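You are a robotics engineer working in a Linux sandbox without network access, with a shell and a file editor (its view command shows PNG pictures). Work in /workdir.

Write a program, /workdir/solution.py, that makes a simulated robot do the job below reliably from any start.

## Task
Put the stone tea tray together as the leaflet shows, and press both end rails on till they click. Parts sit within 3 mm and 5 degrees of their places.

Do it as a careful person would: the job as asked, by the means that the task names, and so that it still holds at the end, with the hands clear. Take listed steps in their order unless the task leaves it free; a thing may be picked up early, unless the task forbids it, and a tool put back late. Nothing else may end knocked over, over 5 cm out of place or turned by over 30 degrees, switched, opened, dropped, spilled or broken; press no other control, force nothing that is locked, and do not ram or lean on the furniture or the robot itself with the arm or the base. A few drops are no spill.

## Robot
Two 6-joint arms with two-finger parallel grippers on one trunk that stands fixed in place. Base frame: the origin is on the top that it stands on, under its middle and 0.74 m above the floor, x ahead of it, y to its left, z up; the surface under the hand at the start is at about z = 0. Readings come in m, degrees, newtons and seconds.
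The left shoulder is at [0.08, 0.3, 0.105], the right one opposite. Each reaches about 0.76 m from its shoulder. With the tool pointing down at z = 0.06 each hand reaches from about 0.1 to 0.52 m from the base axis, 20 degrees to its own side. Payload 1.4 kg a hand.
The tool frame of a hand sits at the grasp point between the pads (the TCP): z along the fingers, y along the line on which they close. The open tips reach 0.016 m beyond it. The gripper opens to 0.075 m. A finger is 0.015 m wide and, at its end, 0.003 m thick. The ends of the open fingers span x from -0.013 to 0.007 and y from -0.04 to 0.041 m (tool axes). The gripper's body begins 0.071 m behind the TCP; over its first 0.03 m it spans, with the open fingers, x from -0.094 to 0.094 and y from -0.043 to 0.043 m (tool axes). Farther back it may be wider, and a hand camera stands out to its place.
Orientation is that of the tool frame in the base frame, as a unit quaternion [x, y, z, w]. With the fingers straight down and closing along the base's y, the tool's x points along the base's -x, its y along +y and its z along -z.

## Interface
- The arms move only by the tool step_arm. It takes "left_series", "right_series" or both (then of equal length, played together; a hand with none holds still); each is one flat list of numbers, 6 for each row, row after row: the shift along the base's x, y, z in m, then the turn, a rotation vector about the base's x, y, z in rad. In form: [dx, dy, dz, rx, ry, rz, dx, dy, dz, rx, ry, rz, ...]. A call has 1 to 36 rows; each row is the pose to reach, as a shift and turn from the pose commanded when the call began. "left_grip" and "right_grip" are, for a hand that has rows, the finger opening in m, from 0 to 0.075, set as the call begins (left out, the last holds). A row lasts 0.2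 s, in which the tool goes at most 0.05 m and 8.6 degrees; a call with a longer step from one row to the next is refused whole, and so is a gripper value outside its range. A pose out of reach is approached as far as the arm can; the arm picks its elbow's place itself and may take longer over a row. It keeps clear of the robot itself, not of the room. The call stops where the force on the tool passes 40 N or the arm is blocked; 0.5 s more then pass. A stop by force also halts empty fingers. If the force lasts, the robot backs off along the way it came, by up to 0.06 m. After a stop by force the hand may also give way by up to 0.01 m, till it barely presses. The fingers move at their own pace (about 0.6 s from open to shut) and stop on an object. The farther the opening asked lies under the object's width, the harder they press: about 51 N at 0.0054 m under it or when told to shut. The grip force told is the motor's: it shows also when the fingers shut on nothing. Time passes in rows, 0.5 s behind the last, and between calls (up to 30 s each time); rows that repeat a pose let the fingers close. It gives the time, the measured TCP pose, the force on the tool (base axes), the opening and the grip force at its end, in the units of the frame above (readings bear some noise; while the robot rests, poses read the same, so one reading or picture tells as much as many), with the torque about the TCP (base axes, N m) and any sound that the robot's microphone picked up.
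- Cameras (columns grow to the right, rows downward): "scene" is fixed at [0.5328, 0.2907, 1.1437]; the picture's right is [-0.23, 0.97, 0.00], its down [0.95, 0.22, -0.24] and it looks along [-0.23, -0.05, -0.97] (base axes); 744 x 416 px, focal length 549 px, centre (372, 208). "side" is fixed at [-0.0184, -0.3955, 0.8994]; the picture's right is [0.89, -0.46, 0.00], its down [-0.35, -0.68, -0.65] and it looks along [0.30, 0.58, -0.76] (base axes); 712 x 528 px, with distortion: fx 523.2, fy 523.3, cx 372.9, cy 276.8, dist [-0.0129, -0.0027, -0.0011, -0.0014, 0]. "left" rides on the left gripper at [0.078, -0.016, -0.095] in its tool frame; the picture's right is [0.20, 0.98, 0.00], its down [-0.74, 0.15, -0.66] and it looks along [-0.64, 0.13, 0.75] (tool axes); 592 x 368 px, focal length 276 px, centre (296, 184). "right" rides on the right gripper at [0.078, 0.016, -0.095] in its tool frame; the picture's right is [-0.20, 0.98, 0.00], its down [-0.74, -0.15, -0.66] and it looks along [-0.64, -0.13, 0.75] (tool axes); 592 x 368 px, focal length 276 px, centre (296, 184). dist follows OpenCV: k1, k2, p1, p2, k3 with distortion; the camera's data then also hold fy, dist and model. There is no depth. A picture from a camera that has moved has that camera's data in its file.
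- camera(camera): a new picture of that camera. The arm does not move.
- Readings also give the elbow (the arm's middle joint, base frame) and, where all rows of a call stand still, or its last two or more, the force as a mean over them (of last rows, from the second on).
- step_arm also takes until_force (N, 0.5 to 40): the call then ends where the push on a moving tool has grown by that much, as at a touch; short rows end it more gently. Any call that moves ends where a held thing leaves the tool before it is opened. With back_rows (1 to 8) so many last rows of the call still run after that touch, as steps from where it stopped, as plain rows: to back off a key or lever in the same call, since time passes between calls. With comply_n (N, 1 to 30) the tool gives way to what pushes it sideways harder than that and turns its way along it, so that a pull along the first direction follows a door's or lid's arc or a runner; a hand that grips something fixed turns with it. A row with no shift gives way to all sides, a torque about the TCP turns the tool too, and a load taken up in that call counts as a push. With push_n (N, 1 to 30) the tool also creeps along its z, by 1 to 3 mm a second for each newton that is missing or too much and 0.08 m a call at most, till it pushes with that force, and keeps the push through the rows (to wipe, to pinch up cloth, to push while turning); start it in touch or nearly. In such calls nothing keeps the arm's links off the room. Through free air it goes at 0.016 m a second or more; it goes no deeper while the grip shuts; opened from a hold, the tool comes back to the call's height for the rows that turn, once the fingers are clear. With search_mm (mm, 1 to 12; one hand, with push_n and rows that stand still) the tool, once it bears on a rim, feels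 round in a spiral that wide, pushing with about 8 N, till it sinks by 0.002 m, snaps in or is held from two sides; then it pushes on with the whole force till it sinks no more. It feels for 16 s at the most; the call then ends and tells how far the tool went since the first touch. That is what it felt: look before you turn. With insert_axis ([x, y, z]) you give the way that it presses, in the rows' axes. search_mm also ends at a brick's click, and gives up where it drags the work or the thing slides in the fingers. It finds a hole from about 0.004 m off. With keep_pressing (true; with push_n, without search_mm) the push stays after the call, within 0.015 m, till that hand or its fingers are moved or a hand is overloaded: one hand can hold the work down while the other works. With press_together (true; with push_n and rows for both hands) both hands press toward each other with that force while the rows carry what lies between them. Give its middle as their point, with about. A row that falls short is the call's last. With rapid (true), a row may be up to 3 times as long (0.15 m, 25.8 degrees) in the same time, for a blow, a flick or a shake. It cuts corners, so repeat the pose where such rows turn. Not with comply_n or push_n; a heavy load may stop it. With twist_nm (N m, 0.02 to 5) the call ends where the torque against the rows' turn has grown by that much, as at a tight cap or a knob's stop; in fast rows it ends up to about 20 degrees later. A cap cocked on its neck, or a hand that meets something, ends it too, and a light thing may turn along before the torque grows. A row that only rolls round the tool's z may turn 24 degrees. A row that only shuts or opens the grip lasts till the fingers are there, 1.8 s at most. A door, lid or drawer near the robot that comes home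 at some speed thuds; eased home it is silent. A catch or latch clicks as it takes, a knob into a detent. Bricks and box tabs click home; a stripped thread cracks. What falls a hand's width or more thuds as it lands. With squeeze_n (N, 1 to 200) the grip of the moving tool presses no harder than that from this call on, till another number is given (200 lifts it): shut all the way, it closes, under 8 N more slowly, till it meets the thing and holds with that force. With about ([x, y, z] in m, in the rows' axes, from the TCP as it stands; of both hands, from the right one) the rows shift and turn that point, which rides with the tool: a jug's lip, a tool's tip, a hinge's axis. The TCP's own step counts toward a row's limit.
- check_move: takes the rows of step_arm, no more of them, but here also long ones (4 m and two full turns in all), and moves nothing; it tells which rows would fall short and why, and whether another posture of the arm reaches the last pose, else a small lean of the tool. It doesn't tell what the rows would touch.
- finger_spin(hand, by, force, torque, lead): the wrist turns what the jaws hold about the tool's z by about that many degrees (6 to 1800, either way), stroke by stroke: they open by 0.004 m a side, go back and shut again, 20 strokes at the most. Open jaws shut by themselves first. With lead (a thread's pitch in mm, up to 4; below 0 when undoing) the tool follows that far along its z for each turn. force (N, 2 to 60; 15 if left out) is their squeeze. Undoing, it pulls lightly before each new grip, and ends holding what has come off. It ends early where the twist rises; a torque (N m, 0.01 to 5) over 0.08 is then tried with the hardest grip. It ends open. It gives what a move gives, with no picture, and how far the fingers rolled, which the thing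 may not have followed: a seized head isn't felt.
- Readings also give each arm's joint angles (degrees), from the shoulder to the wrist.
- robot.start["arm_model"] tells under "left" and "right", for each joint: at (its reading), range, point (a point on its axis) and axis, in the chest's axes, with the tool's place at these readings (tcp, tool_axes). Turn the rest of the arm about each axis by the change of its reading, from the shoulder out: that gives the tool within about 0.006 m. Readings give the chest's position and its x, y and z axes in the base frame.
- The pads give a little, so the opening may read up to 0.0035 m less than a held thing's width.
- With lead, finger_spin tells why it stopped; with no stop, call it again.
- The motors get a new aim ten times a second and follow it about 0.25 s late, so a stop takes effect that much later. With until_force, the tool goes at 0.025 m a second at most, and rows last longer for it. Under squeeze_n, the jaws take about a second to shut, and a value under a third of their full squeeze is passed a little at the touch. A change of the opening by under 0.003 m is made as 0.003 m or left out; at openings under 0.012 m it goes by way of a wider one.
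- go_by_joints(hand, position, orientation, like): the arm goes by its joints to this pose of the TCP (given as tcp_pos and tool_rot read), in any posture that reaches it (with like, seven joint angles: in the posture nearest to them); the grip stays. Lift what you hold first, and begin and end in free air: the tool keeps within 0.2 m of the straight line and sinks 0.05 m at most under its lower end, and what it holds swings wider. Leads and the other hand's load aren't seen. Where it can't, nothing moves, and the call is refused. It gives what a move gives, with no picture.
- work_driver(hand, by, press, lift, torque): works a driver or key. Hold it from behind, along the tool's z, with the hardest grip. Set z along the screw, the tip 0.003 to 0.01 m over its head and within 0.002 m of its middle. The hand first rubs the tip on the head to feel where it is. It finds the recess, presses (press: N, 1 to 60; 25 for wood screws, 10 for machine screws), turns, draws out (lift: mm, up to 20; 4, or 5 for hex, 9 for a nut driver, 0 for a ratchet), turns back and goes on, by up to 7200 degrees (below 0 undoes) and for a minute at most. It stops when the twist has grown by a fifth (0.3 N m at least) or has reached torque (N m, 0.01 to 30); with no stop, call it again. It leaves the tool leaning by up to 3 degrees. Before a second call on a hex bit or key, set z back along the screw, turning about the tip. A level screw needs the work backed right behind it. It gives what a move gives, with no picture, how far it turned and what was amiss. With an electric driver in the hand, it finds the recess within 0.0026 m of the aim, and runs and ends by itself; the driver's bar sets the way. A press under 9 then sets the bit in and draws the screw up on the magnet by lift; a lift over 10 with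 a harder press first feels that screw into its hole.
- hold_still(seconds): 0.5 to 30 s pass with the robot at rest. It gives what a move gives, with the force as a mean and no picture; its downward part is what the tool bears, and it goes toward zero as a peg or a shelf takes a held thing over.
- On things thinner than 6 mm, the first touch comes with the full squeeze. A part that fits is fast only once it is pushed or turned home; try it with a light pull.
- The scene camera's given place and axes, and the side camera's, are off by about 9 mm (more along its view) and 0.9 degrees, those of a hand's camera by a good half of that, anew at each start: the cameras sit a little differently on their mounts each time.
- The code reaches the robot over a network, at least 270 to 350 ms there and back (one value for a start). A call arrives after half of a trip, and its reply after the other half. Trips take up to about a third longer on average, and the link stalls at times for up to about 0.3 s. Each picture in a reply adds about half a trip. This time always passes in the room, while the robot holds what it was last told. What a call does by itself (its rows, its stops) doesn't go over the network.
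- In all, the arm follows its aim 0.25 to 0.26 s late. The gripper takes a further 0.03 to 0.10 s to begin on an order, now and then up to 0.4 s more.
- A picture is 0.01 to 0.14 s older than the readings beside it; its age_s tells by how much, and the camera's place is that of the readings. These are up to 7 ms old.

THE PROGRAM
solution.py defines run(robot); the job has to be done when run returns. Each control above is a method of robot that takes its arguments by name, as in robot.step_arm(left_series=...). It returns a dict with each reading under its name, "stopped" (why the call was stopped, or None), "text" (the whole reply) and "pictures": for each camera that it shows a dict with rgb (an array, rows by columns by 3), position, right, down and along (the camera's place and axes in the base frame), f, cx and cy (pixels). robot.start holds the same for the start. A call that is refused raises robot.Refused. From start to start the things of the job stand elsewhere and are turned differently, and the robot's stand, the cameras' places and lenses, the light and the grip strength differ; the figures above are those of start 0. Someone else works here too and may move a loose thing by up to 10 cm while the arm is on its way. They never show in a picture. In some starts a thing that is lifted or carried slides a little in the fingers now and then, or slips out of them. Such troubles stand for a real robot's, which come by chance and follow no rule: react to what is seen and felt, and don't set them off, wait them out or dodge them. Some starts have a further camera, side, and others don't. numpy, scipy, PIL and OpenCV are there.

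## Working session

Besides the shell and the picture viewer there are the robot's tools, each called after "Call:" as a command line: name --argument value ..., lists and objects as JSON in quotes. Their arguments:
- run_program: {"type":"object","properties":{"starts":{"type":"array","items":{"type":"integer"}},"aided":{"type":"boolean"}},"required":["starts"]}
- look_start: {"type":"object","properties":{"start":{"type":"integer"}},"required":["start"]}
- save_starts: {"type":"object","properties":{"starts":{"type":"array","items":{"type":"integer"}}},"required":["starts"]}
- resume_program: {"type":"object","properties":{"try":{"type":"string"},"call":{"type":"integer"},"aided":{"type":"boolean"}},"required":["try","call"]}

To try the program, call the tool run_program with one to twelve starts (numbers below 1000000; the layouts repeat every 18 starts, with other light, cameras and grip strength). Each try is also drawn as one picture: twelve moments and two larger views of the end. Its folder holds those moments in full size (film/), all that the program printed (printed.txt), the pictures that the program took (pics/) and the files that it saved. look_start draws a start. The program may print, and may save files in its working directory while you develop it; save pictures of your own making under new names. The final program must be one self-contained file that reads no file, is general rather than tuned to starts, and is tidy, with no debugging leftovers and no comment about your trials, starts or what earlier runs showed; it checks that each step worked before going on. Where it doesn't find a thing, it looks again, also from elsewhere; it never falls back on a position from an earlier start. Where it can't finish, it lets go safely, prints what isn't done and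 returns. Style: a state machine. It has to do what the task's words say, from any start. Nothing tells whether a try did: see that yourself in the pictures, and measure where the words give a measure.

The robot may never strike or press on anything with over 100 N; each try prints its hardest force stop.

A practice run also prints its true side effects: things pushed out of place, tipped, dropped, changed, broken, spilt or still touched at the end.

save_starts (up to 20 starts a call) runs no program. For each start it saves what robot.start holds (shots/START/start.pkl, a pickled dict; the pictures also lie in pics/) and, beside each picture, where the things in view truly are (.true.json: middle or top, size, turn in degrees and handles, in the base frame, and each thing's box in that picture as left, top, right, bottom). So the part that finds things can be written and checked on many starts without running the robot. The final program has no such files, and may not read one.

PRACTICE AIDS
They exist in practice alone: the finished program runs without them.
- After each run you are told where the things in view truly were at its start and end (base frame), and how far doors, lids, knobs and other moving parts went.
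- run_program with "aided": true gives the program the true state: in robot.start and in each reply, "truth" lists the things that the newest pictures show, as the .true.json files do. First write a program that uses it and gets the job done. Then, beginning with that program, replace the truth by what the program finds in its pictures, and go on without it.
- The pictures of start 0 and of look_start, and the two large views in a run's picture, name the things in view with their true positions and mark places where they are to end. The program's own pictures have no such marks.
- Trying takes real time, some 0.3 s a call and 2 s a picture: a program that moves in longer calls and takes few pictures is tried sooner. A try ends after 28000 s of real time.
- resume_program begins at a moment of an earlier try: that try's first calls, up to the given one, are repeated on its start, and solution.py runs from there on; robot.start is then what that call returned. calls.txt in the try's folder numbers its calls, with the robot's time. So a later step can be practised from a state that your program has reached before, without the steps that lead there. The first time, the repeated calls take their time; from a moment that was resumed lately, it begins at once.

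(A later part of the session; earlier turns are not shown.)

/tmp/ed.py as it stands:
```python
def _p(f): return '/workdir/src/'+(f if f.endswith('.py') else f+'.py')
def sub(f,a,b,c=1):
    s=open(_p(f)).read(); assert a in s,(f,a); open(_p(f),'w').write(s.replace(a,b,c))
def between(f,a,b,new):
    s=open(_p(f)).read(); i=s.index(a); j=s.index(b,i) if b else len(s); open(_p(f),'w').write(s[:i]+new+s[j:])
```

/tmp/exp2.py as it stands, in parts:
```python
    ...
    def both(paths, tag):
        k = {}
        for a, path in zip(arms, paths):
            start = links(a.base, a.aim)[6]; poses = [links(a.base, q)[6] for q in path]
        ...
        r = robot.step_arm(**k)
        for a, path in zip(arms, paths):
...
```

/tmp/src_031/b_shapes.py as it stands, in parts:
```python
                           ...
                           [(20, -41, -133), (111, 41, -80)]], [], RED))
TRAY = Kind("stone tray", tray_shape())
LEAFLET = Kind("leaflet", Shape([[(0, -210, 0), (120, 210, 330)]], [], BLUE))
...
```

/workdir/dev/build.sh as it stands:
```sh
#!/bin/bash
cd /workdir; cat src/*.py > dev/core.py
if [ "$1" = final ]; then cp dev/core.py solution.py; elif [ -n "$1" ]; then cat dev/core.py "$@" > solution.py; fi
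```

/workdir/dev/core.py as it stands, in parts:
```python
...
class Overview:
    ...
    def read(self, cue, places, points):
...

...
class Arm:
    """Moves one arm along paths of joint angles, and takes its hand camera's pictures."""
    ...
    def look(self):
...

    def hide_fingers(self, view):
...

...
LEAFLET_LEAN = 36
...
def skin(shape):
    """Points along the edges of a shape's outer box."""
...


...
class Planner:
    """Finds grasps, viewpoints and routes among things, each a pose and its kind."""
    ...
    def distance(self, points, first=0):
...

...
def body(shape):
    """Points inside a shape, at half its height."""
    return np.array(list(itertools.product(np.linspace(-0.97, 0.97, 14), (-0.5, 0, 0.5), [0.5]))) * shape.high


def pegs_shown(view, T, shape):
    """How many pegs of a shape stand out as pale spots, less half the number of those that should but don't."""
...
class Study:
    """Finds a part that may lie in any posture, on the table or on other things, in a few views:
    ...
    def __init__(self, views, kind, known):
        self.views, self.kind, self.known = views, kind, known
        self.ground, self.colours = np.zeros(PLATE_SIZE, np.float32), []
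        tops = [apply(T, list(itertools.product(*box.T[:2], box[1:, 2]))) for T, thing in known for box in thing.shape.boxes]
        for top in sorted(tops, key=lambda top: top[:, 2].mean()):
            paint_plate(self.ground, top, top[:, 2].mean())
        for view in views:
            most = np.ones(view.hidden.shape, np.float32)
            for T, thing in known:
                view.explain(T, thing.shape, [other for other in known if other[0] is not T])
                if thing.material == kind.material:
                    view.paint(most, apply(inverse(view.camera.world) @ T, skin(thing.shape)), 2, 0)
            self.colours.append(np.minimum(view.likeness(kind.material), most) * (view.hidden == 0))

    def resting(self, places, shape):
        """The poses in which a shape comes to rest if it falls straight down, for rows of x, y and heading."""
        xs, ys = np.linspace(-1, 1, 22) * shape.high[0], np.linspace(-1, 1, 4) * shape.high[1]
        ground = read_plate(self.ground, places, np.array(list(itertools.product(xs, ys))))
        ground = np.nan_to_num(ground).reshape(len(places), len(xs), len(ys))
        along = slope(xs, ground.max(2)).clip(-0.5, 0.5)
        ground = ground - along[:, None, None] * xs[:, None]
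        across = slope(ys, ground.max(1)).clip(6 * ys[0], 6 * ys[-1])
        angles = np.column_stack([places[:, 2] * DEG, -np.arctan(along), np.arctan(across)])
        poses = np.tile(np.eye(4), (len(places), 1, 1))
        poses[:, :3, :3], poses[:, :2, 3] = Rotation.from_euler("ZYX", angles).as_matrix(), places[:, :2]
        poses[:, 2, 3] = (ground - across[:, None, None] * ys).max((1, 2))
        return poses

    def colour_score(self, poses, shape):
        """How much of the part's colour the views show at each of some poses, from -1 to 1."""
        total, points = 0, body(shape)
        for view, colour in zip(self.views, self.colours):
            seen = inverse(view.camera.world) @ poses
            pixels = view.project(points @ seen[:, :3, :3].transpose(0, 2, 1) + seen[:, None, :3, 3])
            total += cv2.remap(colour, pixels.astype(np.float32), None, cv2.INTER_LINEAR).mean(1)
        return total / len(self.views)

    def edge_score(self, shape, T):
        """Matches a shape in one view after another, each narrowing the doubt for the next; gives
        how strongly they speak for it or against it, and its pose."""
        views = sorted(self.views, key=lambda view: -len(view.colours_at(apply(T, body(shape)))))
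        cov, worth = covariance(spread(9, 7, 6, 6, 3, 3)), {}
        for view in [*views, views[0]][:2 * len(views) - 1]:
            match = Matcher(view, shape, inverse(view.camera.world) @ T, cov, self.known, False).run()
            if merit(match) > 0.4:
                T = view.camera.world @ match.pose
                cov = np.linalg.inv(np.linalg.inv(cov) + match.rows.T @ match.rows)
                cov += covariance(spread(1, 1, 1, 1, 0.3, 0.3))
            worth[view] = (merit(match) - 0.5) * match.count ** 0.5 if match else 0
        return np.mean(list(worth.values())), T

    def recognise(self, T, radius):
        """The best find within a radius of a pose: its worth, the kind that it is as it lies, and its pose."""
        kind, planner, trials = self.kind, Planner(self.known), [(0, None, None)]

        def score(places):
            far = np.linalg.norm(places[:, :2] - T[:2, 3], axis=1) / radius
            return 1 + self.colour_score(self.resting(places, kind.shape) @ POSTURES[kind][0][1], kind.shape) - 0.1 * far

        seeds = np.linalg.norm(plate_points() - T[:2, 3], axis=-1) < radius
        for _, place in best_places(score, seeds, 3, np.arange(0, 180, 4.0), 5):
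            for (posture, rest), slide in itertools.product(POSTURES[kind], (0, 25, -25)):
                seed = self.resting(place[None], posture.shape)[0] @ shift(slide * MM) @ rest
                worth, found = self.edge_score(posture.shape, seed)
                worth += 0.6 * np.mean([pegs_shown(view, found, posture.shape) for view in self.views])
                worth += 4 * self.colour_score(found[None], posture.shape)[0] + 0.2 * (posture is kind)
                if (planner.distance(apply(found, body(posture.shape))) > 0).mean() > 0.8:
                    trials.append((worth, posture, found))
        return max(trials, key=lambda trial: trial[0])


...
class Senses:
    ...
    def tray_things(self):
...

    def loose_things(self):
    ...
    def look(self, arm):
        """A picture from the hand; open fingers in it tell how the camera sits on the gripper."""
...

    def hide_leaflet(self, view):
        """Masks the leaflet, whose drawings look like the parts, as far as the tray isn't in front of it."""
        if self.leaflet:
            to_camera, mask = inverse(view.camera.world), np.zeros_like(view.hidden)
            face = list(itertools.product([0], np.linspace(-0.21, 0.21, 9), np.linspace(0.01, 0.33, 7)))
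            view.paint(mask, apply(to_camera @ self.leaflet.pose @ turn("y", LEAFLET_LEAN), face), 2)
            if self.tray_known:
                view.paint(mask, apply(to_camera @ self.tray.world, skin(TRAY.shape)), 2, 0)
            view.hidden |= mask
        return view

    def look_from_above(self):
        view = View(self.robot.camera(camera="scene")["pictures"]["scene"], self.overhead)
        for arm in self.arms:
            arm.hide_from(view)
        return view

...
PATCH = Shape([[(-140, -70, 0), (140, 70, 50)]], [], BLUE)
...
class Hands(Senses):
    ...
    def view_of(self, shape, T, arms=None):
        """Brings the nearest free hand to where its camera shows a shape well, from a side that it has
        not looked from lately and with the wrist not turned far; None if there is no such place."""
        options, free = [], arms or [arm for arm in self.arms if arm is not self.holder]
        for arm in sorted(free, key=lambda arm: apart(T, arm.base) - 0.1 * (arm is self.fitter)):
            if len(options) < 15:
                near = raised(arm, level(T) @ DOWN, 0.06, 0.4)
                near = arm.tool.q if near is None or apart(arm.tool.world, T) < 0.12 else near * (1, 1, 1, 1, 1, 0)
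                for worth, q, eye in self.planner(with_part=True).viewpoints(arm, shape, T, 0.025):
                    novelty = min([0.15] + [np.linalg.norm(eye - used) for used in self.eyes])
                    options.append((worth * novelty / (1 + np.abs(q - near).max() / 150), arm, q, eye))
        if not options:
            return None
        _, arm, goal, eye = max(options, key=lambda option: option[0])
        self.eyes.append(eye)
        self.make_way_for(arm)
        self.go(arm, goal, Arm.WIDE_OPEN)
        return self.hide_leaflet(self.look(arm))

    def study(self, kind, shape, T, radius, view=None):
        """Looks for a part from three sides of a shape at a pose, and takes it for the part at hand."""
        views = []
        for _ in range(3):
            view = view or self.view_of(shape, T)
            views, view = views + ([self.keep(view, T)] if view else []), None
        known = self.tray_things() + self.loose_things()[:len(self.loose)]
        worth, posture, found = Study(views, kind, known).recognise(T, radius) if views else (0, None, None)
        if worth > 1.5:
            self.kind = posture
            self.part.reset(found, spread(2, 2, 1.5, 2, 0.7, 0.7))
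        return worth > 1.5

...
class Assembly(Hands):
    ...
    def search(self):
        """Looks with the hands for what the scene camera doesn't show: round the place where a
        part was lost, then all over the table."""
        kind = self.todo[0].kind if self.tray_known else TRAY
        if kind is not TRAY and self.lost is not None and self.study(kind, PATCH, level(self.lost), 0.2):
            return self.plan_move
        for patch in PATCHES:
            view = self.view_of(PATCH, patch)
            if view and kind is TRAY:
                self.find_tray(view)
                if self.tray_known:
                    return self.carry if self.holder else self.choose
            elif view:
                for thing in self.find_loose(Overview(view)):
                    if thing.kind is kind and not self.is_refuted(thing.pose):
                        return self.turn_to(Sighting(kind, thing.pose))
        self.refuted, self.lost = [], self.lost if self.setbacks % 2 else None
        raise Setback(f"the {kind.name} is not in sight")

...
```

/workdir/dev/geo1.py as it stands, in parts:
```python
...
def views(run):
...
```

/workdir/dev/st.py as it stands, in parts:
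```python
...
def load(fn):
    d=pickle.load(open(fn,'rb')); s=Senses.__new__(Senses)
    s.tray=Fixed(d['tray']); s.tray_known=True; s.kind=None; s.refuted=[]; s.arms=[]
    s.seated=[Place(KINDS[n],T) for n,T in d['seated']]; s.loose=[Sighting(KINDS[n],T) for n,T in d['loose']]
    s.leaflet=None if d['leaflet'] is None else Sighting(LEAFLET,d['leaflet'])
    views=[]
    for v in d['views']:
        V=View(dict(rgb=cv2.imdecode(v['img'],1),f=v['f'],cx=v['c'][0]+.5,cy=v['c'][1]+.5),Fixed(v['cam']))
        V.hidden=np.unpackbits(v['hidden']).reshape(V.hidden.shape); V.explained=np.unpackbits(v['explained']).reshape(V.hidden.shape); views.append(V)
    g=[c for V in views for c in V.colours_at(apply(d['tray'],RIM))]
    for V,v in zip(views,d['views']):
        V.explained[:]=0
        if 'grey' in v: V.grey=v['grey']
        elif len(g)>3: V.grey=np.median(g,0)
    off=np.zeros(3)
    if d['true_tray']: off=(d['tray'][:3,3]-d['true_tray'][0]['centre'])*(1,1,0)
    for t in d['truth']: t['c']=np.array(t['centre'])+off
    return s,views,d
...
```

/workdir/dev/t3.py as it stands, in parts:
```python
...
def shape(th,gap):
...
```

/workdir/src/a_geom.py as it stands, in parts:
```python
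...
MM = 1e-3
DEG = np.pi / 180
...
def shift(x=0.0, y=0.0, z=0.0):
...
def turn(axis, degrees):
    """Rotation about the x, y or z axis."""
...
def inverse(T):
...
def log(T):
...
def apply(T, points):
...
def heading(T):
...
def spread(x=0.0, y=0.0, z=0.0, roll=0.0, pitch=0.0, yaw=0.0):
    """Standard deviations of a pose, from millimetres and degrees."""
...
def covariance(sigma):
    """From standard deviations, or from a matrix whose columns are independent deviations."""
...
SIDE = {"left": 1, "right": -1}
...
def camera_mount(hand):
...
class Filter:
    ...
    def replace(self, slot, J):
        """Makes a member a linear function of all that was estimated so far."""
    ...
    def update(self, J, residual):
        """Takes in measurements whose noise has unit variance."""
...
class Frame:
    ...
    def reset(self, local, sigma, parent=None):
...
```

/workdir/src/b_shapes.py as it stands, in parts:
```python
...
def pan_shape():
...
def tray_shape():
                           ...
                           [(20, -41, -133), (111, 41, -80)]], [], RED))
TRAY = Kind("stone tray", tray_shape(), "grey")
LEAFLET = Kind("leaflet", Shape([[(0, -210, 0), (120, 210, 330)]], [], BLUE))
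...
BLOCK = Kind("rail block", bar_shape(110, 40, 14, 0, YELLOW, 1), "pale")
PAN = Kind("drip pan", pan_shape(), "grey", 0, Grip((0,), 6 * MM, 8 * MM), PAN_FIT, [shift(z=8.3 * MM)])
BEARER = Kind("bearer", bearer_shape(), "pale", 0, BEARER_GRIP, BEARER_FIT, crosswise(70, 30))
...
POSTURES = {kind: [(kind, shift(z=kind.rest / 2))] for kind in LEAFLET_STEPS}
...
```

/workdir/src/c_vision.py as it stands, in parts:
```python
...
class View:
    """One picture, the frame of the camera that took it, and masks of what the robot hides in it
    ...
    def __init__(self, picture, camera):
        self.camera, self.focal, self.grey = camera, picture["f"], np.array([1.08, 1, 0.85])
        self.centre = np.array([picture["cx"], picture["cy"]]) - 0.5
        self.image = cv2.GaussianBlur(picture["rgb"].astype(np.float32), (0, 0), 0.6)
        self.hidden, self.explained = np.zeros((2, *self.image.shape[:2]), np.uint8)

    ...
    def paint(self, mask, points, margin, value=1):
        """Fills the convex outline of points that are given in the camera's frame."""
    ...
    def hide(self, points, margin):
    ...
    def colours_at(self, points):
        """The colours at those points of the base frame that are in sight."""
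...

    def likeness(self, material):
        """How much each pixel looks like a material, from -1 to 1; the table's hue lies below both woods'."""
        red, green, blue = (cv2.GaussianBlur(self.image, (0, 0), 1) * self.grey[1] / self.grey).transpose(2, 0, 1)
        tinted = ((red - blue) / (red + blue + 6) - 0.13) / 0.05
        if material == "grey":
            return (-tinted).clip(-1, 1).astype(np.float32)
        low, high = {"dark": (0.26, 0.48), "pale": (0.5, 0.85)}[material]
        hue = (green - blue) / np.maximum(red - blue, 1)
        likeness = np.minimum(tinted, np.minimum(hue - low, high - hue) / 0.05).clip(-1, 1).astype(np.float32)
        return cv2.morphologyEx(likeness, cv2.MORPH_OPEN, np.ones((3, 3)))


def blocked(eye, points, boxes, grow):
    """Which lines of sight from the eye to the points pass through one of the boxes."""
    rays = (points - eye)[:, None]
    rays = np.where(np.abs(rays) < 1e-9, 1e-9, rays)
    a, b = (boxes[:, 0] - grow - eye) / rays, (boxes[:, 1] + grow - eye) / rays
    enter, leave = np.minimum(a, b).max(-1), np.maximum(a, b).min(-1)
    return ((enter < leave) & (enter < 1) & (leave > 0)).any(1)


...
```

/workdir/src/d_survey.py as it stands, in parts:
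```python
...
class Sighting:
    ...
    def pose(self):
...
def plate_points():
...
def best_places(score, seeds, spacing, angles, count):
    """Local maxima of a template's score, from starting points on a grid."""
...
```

View /workdir/viz/a.png

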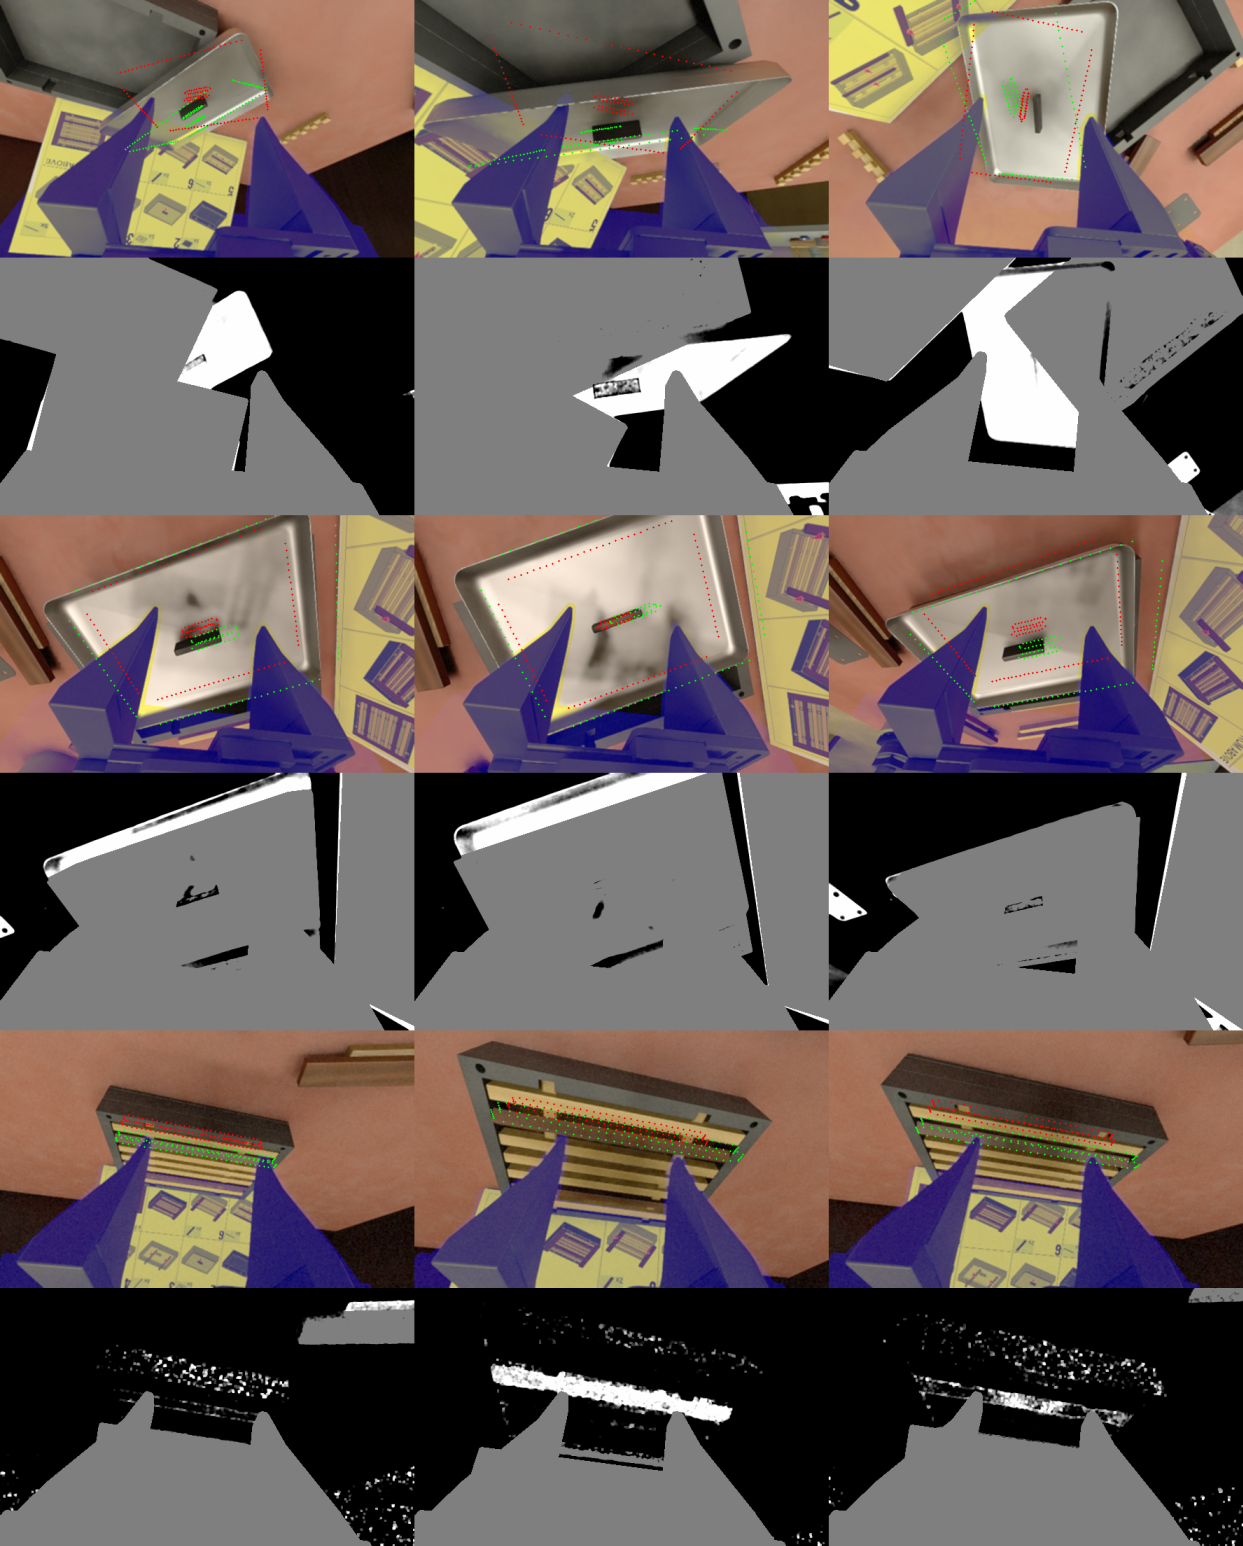

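```bash
cd /workdir && cat > /tmp/e6.py <<'EOF'
exec(open('/tmp/ed.py').read())
sub('b_shapes','tray_shape(), "grey")','tray_shape(), "stone")')
sub('b_shapes','pan_shape(), "grey"','pan_shape(), "steel"')
sub('c_vision','''        if material == "grey":
            return (-tinted).clip(-1, 1).astype(np.float32)''','''        if material == "steel":
            return np.minimum(-tinted, 3 * np.log(green / self.grey[1] / 1.5 + 0.01)).clip(-1, 1).astype(np.float32)''')
sub('c_vision','np.array([1.08, 1, 0.85])','np.array([65, 60, 51])')
sub('g_a_study','(-0.5, 0, 0.5), [0.5]','np.linspace(-0.7, 0.7, 4), [0.5]')
sub('g_a_study','''        cov, worth = covariance(spread(9, 7, 6, 6, 3, 3)), {}''','''        cov, worth = covariance(spread(9, 7, 6, 6, 3, 3) * (1 + 12 * shape.high[1] * (shape is PAN.shape))), {}''')
sub('g_a_study','(1 + 12 * shape.high[1] * (shape is PAN.shape))','(2 if self.kind is PAN else 1)')
sub('h_job','return self.hide_leaflet(self.look(arm))','return self.look(arm)')
sub('h_job','''            view = self.view_of(PATCH, patch)
''','''            view = self.view_of(PATCH, patch)
            view = view and self.hide_leaflet(view)
''')
between('g_senses','    def hide_leaflet(','    def look_from_above(','''    def hide_leaflet(self, view):
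        """Masks the leaflet, whose drawings look like the parts."""
        if self.leaflet:
            face = list(itertools.product([0], np.linspace(-0.21, 0.21, 9), np.linspace(0.01, 0.33, 7)))
            view.hide(apply(inverse(view.camera.world) @ self.leaflet.pose @ turn("y", LEAFLET_LEAN), face), 2)
        return view

''')
EOF
python3 /tmp/e6.py; dev/build.sh; python3 - <<'EOF'
s=open('/workdir/dev/st.py').read()
s=s.replace("    g=[c for V","""    if 'grey' not in d['views'][0]:
        m=np.zeros_like(views[0].hidden); V=View.__new__(View); V.__dict__.update(views[0].__dict__)
        for V in views:
            best=None
            for hand in SIDE:
                W=View.__new__(View); W.__dict__.update(V.__dict__); W.hidden=m.copy(); a=Arm.__new__(Arm); a.hand=hand; a.reply={hand+'_finger_gap':.075}; a.camera=namedtuple('C','local')(camera_mount(hand)); a.hide_fingers(W)
                k=(W.hidden&(1-V.hidden)).sum()
                if best is None or k<best[0]: best=(k,W.hidden)
            V.hidden&=cv2.dilate(best[1],np.ones((31,31)))
    g=[c for V""")
open('/workdir/dev/st.py','w').write(s)
EOF
cat > dev/stall <<'EOF'
#!/bin/bash
cd /workdir; ls $@ | sort -V > /tmp/l.txt; (python3 dev/st.py $(sed -n '1~2p' /tmp/l.txt) > /tmp/o1.txt 2>&1 & python3 dev/st.py $(sed -n '2~2p' /tmp/l.txt) > /tmp/o2.txt 2>&1; wait); cat /tmp/o1.txt /tmp/o2.txt | sed -E 's/^.*start//; s/study_//; s/ \[[^]]*\] err/ err/; s/ +/ /g' | sort -V
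EOF
chmod +x dev/stall; dev/stall runs/031*/study_*.pkl
```

```text
41/63 drip pan none
41/167 bearer w0.6 post 1 worth 8.82 col 0.80 err [-0. 1. 0.] tilt 90 20s
41/304 pale slat w2.0 post 0 worth 5.40 col 0.70 err [-1. 1. 0.] tilt 8 3s
41/501 pale slat w2.0 post 0 worth 4.39 col 0.29 err [-1. 0. -0.] tilt 0 3s
41/608 dark slat w2.0 post 0 worth 5.58 col 0.78 err [ 3. -0. -1.] tilt 0 3s
41/939 end rail w0.6 post 0 worth 6.80 col 0.72 err [-3. -4. -4.] tilt 0 18s
44/63 drip pan w2.0 post 0 worth 1.26 col 0.13 err [141. -46. -70.] tilt 0 4s
44/114 bearer w2.0 post 0 worth 9.08 col 0.90 err [ 0. -0. 2.] tilt 16 18s
44/256 pale slat w0.6 post 0 worth 6.23 col 0.64 err [-1. 1. 0.] tilt 0 4s
44/336 pale slat w0.6 post 0 worth 5.90 col 0.61 err [-1. 0. 0.] tilt 0 4s
44/378 pale slat w2.0 post 0 worth 3.06 col 0.23 err [-1. -2. -1.] tilt 0 3s
44/409 pale slat w2.0 post 0 worth 2.95 col 0.26 err [0. 0. 0.] tilt 0 4s
44/471 pale slat w0.6 post 0 worth 1.59 col 0.15 err [-224. 100. -69.] tilt 90 3s
44/483 pale slat w0.6 post 0 worth 6.52 col 0.71 err [-1. 0. 0.] tilt 0 3s
44/548 pale slat w0.6 post 0 worth 6.47 col 0.68 err [-1. -1. 0.] tilt 0 4s
44/579 pale slat w0.6 post 0 worth 1.86 col 0.28 err [33. 1. -3.] tilt 0 3s
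44/589 pale slat none
44/624 pale slat w0.6 post 0 worth 5.39 col 0.48 err [-1. -1. -0.] tilt 0 3s
44/634 pale slat w0.6 post 0 worth 0.81 col 0.08 err [ 253. -102. -60.] tilt 90 3s
44/671 pale slat w0.6 post 0 worth 4.03 col 0.40 err [-0. -1. 0.] tilt 0 3s
47/66 drip pan w2.0 post 0 worth 1.00 col 0.03 err [128. 30. -38.] tilt 0 3s
47/124 bearer w2.0 post 1 worth 6.81 col 0.91 err [ 0. -0. -0.] tilt 52 19s
47/219 bearer w0.6 post 1 worth 8.53 col 0.64 err [ 0. -1. -0.] tilt 90 22s
47/369 pale slat w2.0 post 0 worth 3.39 col 0.60 err [ -4. -10. -13.] tilt 36 3s
47/589 dark slat w0.6 post 0 worth 7.08 col 0.69 err [ 2. -0. 0.] tilt 0 3s
47/670 dark slat none
47/680 dark slat w0.6 post 0 worth 0.46 col -0.02 err [118. 210. 22.] tilt 0 1s
47/690 dark slat w2.0 post 0 worth 5.30 col 0.75 err [ 1. 1. -0.] tilt 56 3s
47/710 dark slat w2.0 post 0 worth 1.11 col -0.04 err [ 56. -61. -54.] tilt 0 1s
47/727 dark slat w2.0 post 0 worth 5.33 col 0.89 err [-1. 4. -0.] tilt 52 3s
47/743 dark slat w2.0 post 0 worth 2.75 col 0.69 err [-27. -6. -9.] tilt 52 4s
47/753 dark slat w0.6 post 0 worth 0.26 col 0.01 err [258. 164. 41.] tilt 0 1s
47/765 dark slat w2.0 post 0 worth 3.41 col 0.59 err [13. -1. -6.] tilt 52 4s
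47/882 end rail w2.0 post 0 worth 7.22 col 0.78 err [ 0. 1. -5.] tilt 41 12s
47/900 end rail w2.0 post 0 worth 7.39 col 0.78 err [-0. 1. -5.] tilt 41 15s
47/987 end rail w0.6 post 0 worth 4.95 col 0.25 err [-1. 0. -5.] tilt 0 12s
50/66 drip pan w2.0 post 0 worth 0.65 col 0.02 err [ 192. -100. -62.] tilt 0 3s
50/95 drip pan w2.0 post 0 worth 0.21 col 0.00 err [ 129. -130. -50.] tilt 0 1s
50/184 bearer w0.6 post 1 worth 8.47 col 0.65 err [-2. 1. 0.] tilt 90 17s
50/317 pale slat w2.0 post 0 worth 5.93 col 0.67 err [-0. 2. 1.] tilt 2 3s
50/372 pale slat w2.0 post 0 worth 3.82 col 0.26 err [-0. 1. -1.] tilt 0 3s
50/798 end rail w0.6 post 0 worth 5.58 col 0.51 err [ 2. 1. -5.] tilt 41 13s
```

```bash
cd /workdir && for f in 44/study_63 50/study_95 47/study_66; do python3 dev/st.py runs/031_start$f.pkl; cp viz/a.png /tmp/$(echo $f|tr / _).png; done; python3 -c "
import cv2,numpy as np
cv2.imwrite('/workdir/viz/a.png',cv2.resize(np.vstack([cv2.imread('/tmp/%s.png'%n) for n in ('44_study_63','50_study_95','47_study_66')]),None,fx=.55,fy=.55,interpolation=cv2.INTER_AREA))"
```

```text
s/031_start44/study_63 drip pan w2.0 post 0 worth 1.26 col 0.13 [516. 185.  56.  40.  -1. 146.] err [141. -46. -70.] tilt 0 3s
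[([403.0, 299.0, 65.0], 134.0, 0)]
s/031_start50/study_95 drip pan w2.0 post 0 worth 0.21 col 0.00 [263.  29.  51.  21. -17. 101.] err [ 129. -130.  -50.] tilt 0 1s
[([362.0, 187.0, 65.0], -1.0, 0)]
s/031_start47/study_66 drip pan w2.0 post 0 worth 1.00 col 0.03 [553. 233.  35.  35. -17. 153.] err [128.  30. -38.] tilt 0 2s
[([423.0, 254.0, 65.0], 145.0, 0)]
```

View /workdir/viz/a.png

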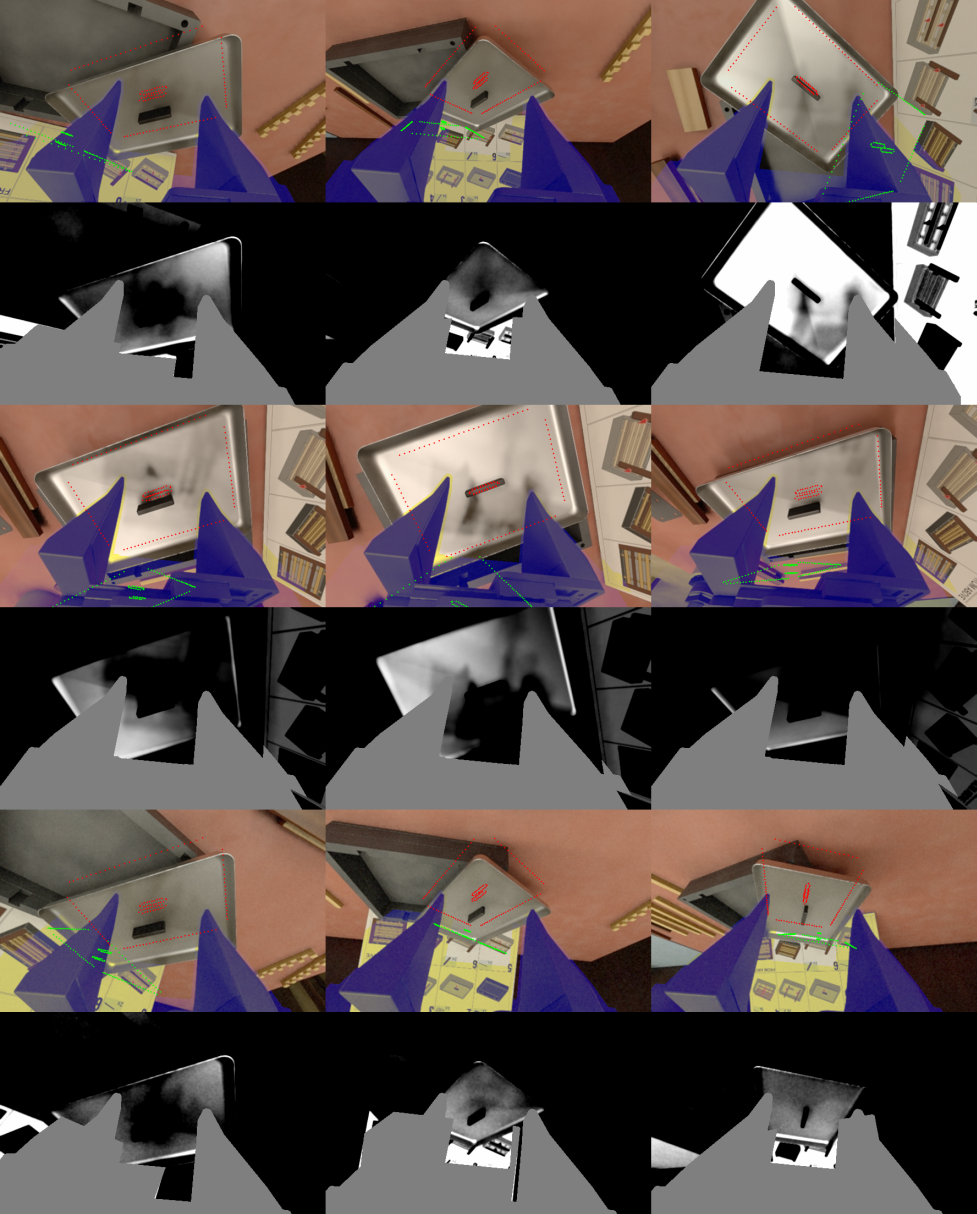

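```bash
cd /workdir && cat > /tmp/e7.py <<'EOF'
exec(open('/tmp/ed.py').read())
sub('b_shapes','tray_shape(), "stone")','tray_shape())')
sub('b_shapes','pan_shape(), "steel"','pan_shape(), None')
s=open('/workdir/src/b_shapes.py').read().replace('material','wood'); open('/workdir/src/b_shapes.py','w').write(s)
s=open('/workdir/src/d_survey.py').read().replace('material','wood'); open('/workdir/src/d_survey.py','w').write(s)
between('c_vision','    def likeness(','\n\ndef blocked(','''    def likeness(self, wood):
        """How much each pixel looks like pale or dark wood, from -1 to 1; the table is redder than both."""
        red, green, blue = (cv2.GaussianBlur(self.image, (0, 0), 1) * self.grey[1] / self.grey).transpose(2, 0, 1)
        tint, hue = (red - blue) / (red + blue + 6), (green - blue) / np.maximum(red - blue, 1)
        low, high = {"dark": (0.26, 0.48), "pale": (0.5, 0.85)}[wood]
        likeness = (np.min([tint - 0.13, hue - low, high - hue], axis=0) / 0.05).clip(-1, 1)
        return cv2.morphologyEx(likeness.astype(np.float32), cv2.MORPH_OPEN, np.ones((3, 3)))
''')
sub('g_a_study','''                if thing.material == kind.material:
                    view.paint(most, apply(inverse(view.camera.world) @ T, skin(thing.shape)), 2, 0)
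            self.colours.append(np.minimum(view.likeness(kind.material), most) * (view.hidden == 0))''','''                if thing.wood == kind.wood:
                    view.paint(most, apply(inverse(view.camera.world) @ T, skin(thing.shape)), 2, 0)
            if kind.wood:
                self.colours.append(np.minimum(view.likeness(kind.wood), most) * (view.hidden == 0))''')
sub('g_a_study','total, points = 0, body(shape)','total, points = np.zeros(len(poses)), body(shape)')
sub('g_a_study','np.linspace(-0.7, 0.7, 4)','(-0.5, 0, 0.5)')
sub('g_a_study','(2 if self.kind is PAN else 1)','(1 if len(POSTURES[self.kind]) > 1 else 1.7)')
between('g_a_study','    def recognise(','            for (posture','''    def likely_places(self, T, radius):
        """Rows of x, y and heading round a pose: those with the most of the part's colour, if it has any."""
        def score(places):
            far = np.linalg.norm(places[:, :2] - T[:2, 3], axis=1) / radius
            poses = self.resting(places, self.kind.shape) @ POSTURES[self.kind][0][1]
            return 1 + self.colour_score(poses, self.kind.shape) - 0.1 * far

        if self.kind.wood:
            seeds = np.linalg.norm(plate_points() - T[:2, 3], axis=-1) < radius
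            return [place for _, place in best_places(score, seeds, 3, np.arange(0, 180, 4.0), 5)]
        scatter = np.random.default_rng(0).normal(size=(24, 3)) * np.linspace(0, 1, 24)[:, None]
        return (*T[:2, 3], heading(T)) + scatter * (0.05, 0.05, 20)

    def recognise(self, T, radius):
        """The best find within a radius of a pose: its worth, the kind that it is as it lies, and its pose."""
        kind, planner, trials = self.kind, Planner(self.known), [(0, None, None)]
        for place in self.likely_places(T, radius):
''')
sub('h_job','''        if worth > 1.5:
            self.kind = posture
            self.part.reset(found, spread(2, 2, 1.5, 2, 0.7, 0.7))
        return worth > 1.5''','''        if worth < 2.2:
            return False
        self.kind = posture
        self.part.reset(found, spread(2, 2, 1.5, 2, 0.7, 0.7))
        return True''')
EOF
python3 /tmp/e7.py; dev/build.sh;  dev/stall runs/031*/study_*.pkl
```

```text
41/63 drip pan w0.6 post 0 worth 0.66 col 0.00 err [-8. 9. 11.] tilt 22 15s
41/167 bearer w0.6 post 1 worth 9.02 col 0.85 err [-0. 1. 0.] tilt 90 20s
41/304 pale slat w2.0 post 0 worth 5.41 col 0.70 err [-1. 0. -0.] tilt 8 3s
41/501 pale slat w2.0 post 0 worth 4.36 col 0.28 err [-1. 0. -0.] tilt 0 3s
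41/608 dark slat w2.0 post 0 worth 5.77 col 0.80 err [ 2. -0. -2.] tilt 0 3s
41/939 end rail w0.6 post 0 worth 6.79 col 0.72 err [-3. -4. -4.] tilt 0 17s
44/63 drip pan w2.0 post 0 worth 4.06 col 0.00 err [-2. 0. 1.] tilt 0 16s
44/114 bearer w2.0 post 0 worth 9.03 col 0.90 err [ 0. -0. 2.] tilt 16 15s
44/256 pale slat w0.6 post 0 worth 6.26 col 0.65 err [-1. 1. 0.] tilt 0 4s
44/336 pale slat w0.6 post 0 worth 5.86 col 0.61 err [-1. -0. -0.] tilt 0 3s
44/378 pale slat w2.0 post 0 worth 3.08 col 0.22 err [-1. -2. -1.] tilt 0 3s
44/409 pale slat w2.0 post 0 worth 2.98 col 0.27 err [-1. -3. -4.] tilt 0 3s
44/471 pale slat w0.6 post 0 worth 4.26 col 0.32 err [-0. 1. 0.] tilt 0 3s
44/483 pale slat w0.6 post 0 worth 6.56 col 0.72 err [-1. 0. 0.] tilt 0 3s
44/548 pale slat w0.6 post 0 worth 6.53 col 0.70 err [-1. -1. 0.] tilt 0 4s
44/579 pale slat w0.6 post 0 worth 2.52 col 0.39 err [ 5. 4. -5.] tilt 0 4s
44/589 pale slat w0.6 post 0 worth 0.04 col -0.04 err [-180. -234. 9.] tilt 0 1s
44/624 pale slat w0.6 post 0 worth 5.47 col 0.49 err [-1. -1. -0.] tilt 0 3s
44/634 pale slat w0.6 post 0 worth 2.38 col 0.47 err [15. -0. 3.] tilt 0 3s
44/671 pale slat w0.6 post 0 worth 4.12 col 0.42 err [-0. -1. 0.] tilt 0 3s
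47/66 drip pan w2.0 post 0 worth 3.08 col 0.00 err [ 2. -0. 0.] tilt 0 15s
47/124 bearer w2.0 post 1 worth 7.00 col 0.96 err [ 0. -0. -0.] tilt 52 19s
47/219 bearer w0.6 post 1 worth 8.64 col 0.66 err [ 0. -1. -0.] tilt 90 21s
47/369 pale slat w2.0 post 0 worth 5.50 col 0.71 err [-1. -2. 1.] tilt 36 3s
47/589 dark slat w0.6 post 0 worth 7.48 col 0.79 err [ 2. -0. 0.] tilt 0 3s
47/670 dark slat none
47/680 dark slat w0.6 post 0 worth 0.57 col -0.05 err [136. 211. 5.] tilt 0 2s
47/690 dark slat w2.0 post 0 worth 3.98 col 0.40 err [ 2. 3. -13.] tilt 56 3s
47/710 dark slat w2.0 post 0 worth 1.15 col -0.02 err [ 71. -50. -58.] tilt 0 1s
47/727 dark slat w2.0 post 0 worth 5.04 col 0.89 err [-1. 4. 0.] tilt 52 4s
47/743 dark slat w2.0 post 0 worth 4.38 col 0.96 err [ 0. -1. -4.] tilt 52 4s
47/753 dark slat w0.6 post 0 worth 0.27 col 0.02 err [259. 166. 41.] tilt 0 1s
47/765 dark slat w2.0 post 0 worth 4.95 col 0.76 err [ 0. -5. 2.] tilt 52 4s
47/882 end rail w2.0 post 0 worth 7.29 col 0.80 err [-0. -1. -5.] tilt 41 15s
47/900 end rail w2.0 post 0 worth 7.42 col 0.79 err [-0. 1. -5.] tilt 41 15s
47/987 end rail w0.6 post 0 worth 5.19 col 0.27 err [-0. -0. -4.] tilt 0 14s
50/66 drip pan w2.0 post 0 worth 4.01 col 0.00 err [ 1. -1. 1.] tilt 0 14s
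50/95 drip pan w2.0 post 0 worth 2.14 col 0.00 err [ 5. 2. 30.] tilt 0 13s
50/184 bearer w0.6 post 1 worth 8.93 col 0.76 err [-3. 1. 0.] tilt 90 18s
50/317 pale slat w2.0 post 0 worth 5.91 col 0.66 err [-0. 2. 1.] tilt 2 4s
50/372 pale slat w2.0 post 0 worth 3.89 col 0.27 err [-0. 1. -1.] tilt 0 4s
50/798 end rail w0.6 post 0 worth 5.50 col 0.50 err [ 2. 1. -5.] tilt 41 15s
```

```bash
cd /workdir && python3 - <<'EOF'
exec(open('/tmp/ed.py').read())
sub('g_a_study','''        xs, ys = np.linspace(-1, 1, 22) * shape.high[0], np.linspace(-1, 1, 4) * shape.high[1]''','''        xs, ys = (np.linspace(-half, half, 2 * int(half / 0.012) + 2) for half in shape.high[:2])''')
EOF
dev/build.sh; cat > /tmp/pan.py <<'EOF'
import sys; fs=sys.argv[1:]; __name__='lib'
exec(open('/workdir/dev/st.py').read())
for fn in fs:
    s,views,d=load(fn); S=Study(views,PAN,s.tray_things()+s.loose_things()[:len(s.loose)])
    print(fn,[((t['c']*1e3).round().tolist(),t['yaw'],t['tilt']) for t in d['truth']])
    res=[]
    for place in S.likely_places(d['T'],.2):
        seed=S.resting(place[None],PAN.shape)[0]
        w,T=S.edge_score(PAN.shape,seed); res.append((w,seed,T))
    eul=lambda T: np.r_[T[:3,3]*1e3,Rotation.from_matrix(T[:3,:3]).as_euler('ZYX')/DEG].round()
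    print('first',eul(res[0][1]))
    for w,seed,T in sorted(res,key=lambda r:-r[0])[:5]: print('  %.2f'%w,eul(seed),eul(T))
EOF
python3 /tmp/pan.py runs/031_start41/study_63.pkl runs/031_start50/study_95.pkl runs/031_start47/study_66.pkl
```

```text
runs/031_start41/study_63.pkl [([413.0, 324.0, 60.0], -35.0, 22)]
first [430. 333.  54. 130.   0.   0.]
  -0.36 [385. 333.  54. 140.   0.   0.] [411. 325.  33. 146.   9.   9.]
  -0.38 [471. 357.  40. 133.   0.  25.] [456. 359.  29. 147.  11.  45.]
  -0.46 [435. 346.  54. 130.   0.   0.] [413. 318.  19. 145.  13.  22.]
  -0.74 [420. 380.  37. 156.   0.  23.] [430. 363.  36. 158.  -1.  46.]
  -0.86 [413. 329.  54. 138.   0.   0.] [412. 324.  37. 146.   8.  12.]
runs/031_start50/study_95.pkl [([362.0, 187.0, 65.0], -1.0, 0)]
first [362. 182.  54.  -1.   0.   0.]
  1.47 [345. 179.  54.   7.   0.   0.] [363. 186.  27.  -1.  -2.   2.]
  1.44 [362. 182.  54.  -1.   0.   0.] [365. 185.  25.  -0.   2.   1.]
  1.37 [368. 186.  54.  -2.   0.  -0.] [365. 185.  25.  -0.   2.   1.]
  1.31 [375. 187.  54.   3.   0.   0.] [365. 185.  25.  -0.   2.   1.]
  1.29 [383. 172.  54.   1.   0.  -0.] [365. 185.  25.  -0.   2.   1.]
runs/031_start47/study_66.pkl [([423.0, 254.0, 65.0], 145.0, 0)]
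first [419. 255.  54. -35.   0.  -0.]
  2.88 [424. 269.  54. -36.   0.  -0.] [422. 255.  55. -35.  -0.   0.]
  2.84 [419. 255.  54. -35.   0.  -0.] [422. 255.  55. -35.  -0.   0.]
  2.84 [410. 251.  54. -35.   0.  -0.] [422. 255.  55. -35.  -0.   0.]
  2.82 [439. 245.  54. -33.   0.  -0.] [422. 255.  55. -35.  -0.   0.]
  2.82 [419. 254.  54. -35.   0.  -0.] [422. 255.  55. -35.  -0.   0.]
```

```bash
cd /workdir && dev/show 031_start50 51 70 200; EX=1 python3 dev/st.py runs/031_start50/study_95.pkl
```

```text
51 174       glide [-0. -0. 25.] miss [-1.  -1.4 -4.8] dq [-0.  -1.7 -3.7  5.4 -0.   0. ] err [-0.22  0.45  0.46 -0.42  0.04  0.08]
51 174 ALIGN
53 181       glide [ 0.3 14.  -5.1] miss [-1.1  9.3  2.3] dq [ 19.3  -3.4  14.8 -10.7 -40.1 -19.4] err [ 0.79 -1.21 -0.27  0.86  2.78  0.1 ]
53 181 DROP drip pan [360. 188.  98.] -1
55 184    now [([370.0, 185.0, 65.0], -1.0, 0)]
55 184 SETBACK dropped on purpose
55 184 RECOVER
56 185 TAKE_STOCK
59 196     stone tray OK q0.73/0.9/346 q0.72/0.9/346 q0.73/0.9/346 [ 0.   0.1 -0.   0.   0.  -0. ] true-est [ 8.5 -2.1  1.3 -1.1]
59 196    survey leaflet pale(398,-385,173|118) pale(356,-285,177|118) pale(371,-17,177|118) pale(351,-107,1|118) pale(329,-146,0|118) bear(298,620,44|116) bear(358,508,174|114) dark(381,277,-1|93) en
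59 196 CHOOSE
59 196 SEARCH
62 207     stone tray OK q0.56/0.9/269 q0.56/0.9/269 q0.57/0.9/269 [-0.7  0.7 -0.9  0.1  0.2  0.1] true-est [ 8.5 -2.1  1.3 -1.1]
64 214     stone tray OK q0.55/0.7/171 q0.55/0.7/171 q0.56/0.7/171 [-0.6 -0.8  0.4 -0.1  0.  -0.1] true-est [ 8.6 -2.1  1.3 -1.1]
66 220     stone tray OK q0.72/0.9/227 q0.72/0.9/227 q0.72/0.9/227 [ 0.5  0.9  0.5  0.1 -0.1  0.1] true-est [ 8.5 -2.1  1.3 -1.1]
66 220    recognise 0 -0.17 [381. 181.  41.   2.  -7.  -0.] 7s true-est [-8.6  4.5 16.3 -0.9]
s/031_start50/study_95 drip pan w2.0 post 0 worth 2.46 col 0.00 [364. 185.  26.   1.   1.  -2.] err [-3.  3. 30.] tilt 0 11s
[([362.0, 187.0, 65.0], -1.0, 0)]
```

View /workdir/viz/a.png

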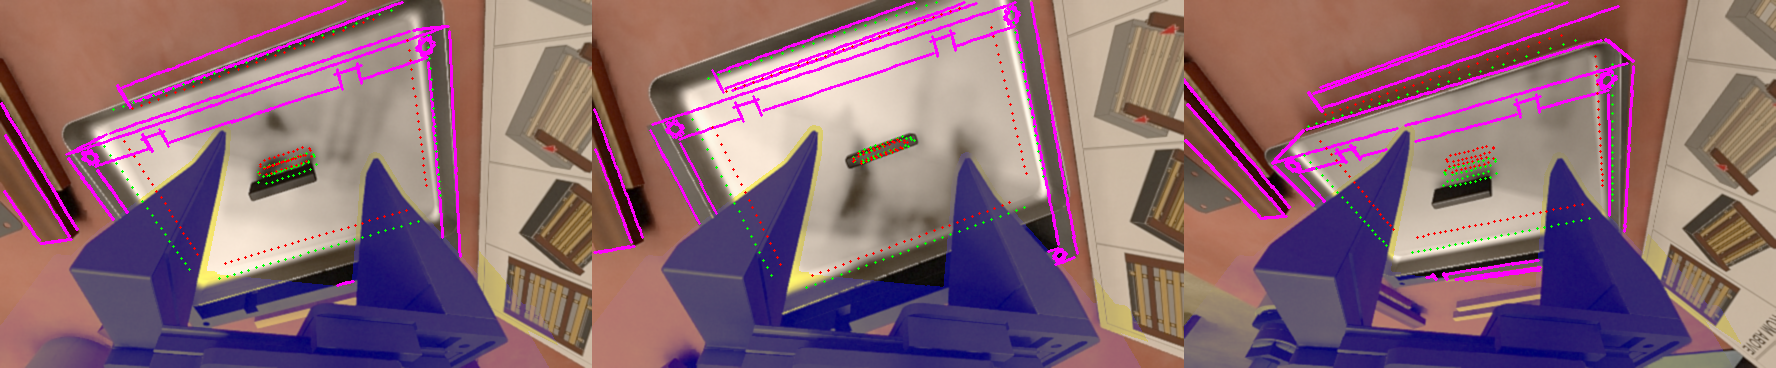

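```bash
cd /workdir && python3 - <<'EOF'
exec(open('/tmp/ed.py').read())
sub('g_a_study','''    def edge_score(self, shape, T):''','''    def edge_score(self, views, shape, T):''')
sub('g_a_study','''        views = sorted(self.views, key=lambda view: -len(view.colours_at(apply(T, body(shape)))))
        cov, worth = covariance(spread(9, 7, 6, 6, 3, 3) * (1 if len(POSTURES[self.kind]) > 1 else 1.7)), {}''','''        cov, worth = covariance(spread(9, 7, 6, 6, 3, 3) if len(POSTURES[self.kind]) > 1 else spread(16, 12, 6, 10, 5, 6)), {}''')
between('g_a_study','        kind, planner, trials','        return max(trials','''        kind, planner, trials, views = self.kind, Planner(self.known), [(0, None, None)], self.views
        for place, (posture, rest), slide in itertools.product(self.likely_places(T, radius), POSTURES[kind], (0, 25, -25)):
            shape, views = posture.shape, views[1:] + views[:1]
            worth, found = self.edge_score(views, shape, self.resting(place[None], shape)[0] @ shift(slide * MM) @ rest)
            worth += 0.6 * np.mean([pegs_shown(view, found, shape) for view in views])
            worth += 4 * self.colour_score(found[None], shape)[0] + 0.2 * (posture is kind)
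            core = body(shape) * (1, (2 - 0.012 / shape.high[1]).clip(0), 1)
            if (planner.distance(apply(found, core)) > 0).mean() > 0.85:
                trials.append((worth, posture, found))
''')
EOF
dev/build.sh;  dev/stall runs/031*/study_*.pkl | grep -E "pan|bearer|rail|47/|44/[45]"
```

```text
41/63 drip pan w0.6 post 0 worth 3.22 col 0.00 err [-0. 1. 1.] tilt 22 15s
41/167 bearer w0.6 post 1 worth 9.16 col 0.88 err [0. 1. 0.] tilt 90 20s
41/939 end rail w0.6 post 0 worth 6.79 col 0.72 err [-3. -4. -4.] tilt 0 17s
44/63 drip pan w2.0 post 0 worth 4.04 col 0.00 err [-2. -0. 1.] tilt 0 15s
44/114 bearer w2.0 post 0 worth 9.09 col 0.90 err [-0. -0. 2.] tilt 16 18s
44/409 pale slat w2.0 post 0 worth 2.97 col 0.28 err [-0. -3. -4.] tilt 0 3s
44/471 pale slat w0.6 post 0 worth 4.10 col 0.31 err [-1. 0. 0.] tilt 0 3s
44/483 pale slat w0.6 post 0 worth 6.65 col 0.72 err [-1. 0. 0.] tilt 0 4s
44/548 pale slat w0.6 post 0 worth 6.57 col 0.69 err [-0. -0. 0.] tilt 0 4s
44/579 pale slat w0.6 post 0 worth 3.13 col 0.39 err [ 2. 3. -4.] tilt 0 4s
44/589 pale slat w0.6 post 0 worth 0.04 col -0.04 err [-180. -234. 9.] tilt 0 1s
47/66 drip pan w2.0 post 0 worth 3.18 col 0.00 err [1. 0. 2.] tilt 0 15s
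47/124 bearer w2.0 post 1 worth 5.79 col 0.95 err [-1. -3. -1.] tilt 52 22s
47/219 bearer w0.6 post 1 worth 9.09 col 0.78 err [-0. -3. -0.] tilt 90 22s
47/369 pale slat w2.0 post 0 worth 5.31 col 0.70 err [-0. -2. 1.] tilt 36 3s
47/589 dark slat w0.6 post 0 worth 7.47 col 0.79 err [ 2. -0. 0.] tilt 0 3s
47/670 dark slat none
47/680 dark slat w0.6 post 0 worth 0.36 col -0.03 err [145. 193. 7.] tilt 0 1s
47/690 dark slat w2.0 post 0 worth 5.51 col 0.81 err [ 2. 1. -5.] tilt 56 4s
47/710 dark slat w2.0 post 0 worth 0.96 col -0.07 err [ 51. -56. -55.] tilt 0 1s
47/727 dark slat w2.0 post 0 worth 4.13 col 0.79 err [17. 2. -1.] tilt 52 4s
47/743 dark slat w2.0 post 0 worth 4.67 col 0.85 err [ 0. -5. 2.] tilt 52 4s
47/753 dark slat w0.6 post 0 worth 0.27 col 0.02 err [259. 166. 41.] tilt 0 1s
47/765 dark slat w2.0 post 0 worth 5.71 col 0.81 err [-0. -0. -0.] tilt 52 3s
47/882 end rail w2.0 post 0 worth 7.30 col 0.81 err [ 0. -1. -5.] tilt 41 16s
47/900 end rail w2.0 post 0 worth 7.43 col 0.79 err [-0. 1. -5.] tilt 41 15s
47/987 end rail w0.6 post 0 worth 5.41 col 0.27 err [-1. 0. -4.] tilt 0 15s
50/66 drip pan w2.0 post 0 worth 4.01 col 0.00 err [ 1. -1. 1.] tilt 0 15s
50/95 drip pan w2.0 post 0 worth 4.48 col 0.00 err [ 1. -2. 1.] tilt 0 13s
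50/184 bearer w0.6 post 1 worth 8.93 col 0.76 err [-2. 1. 0.] tilt 90 18s
50/798 end rail w0.6 post 0 worth 5.61 col 0.50 err [ 2. 1. -6.] tilt 41 15s
```

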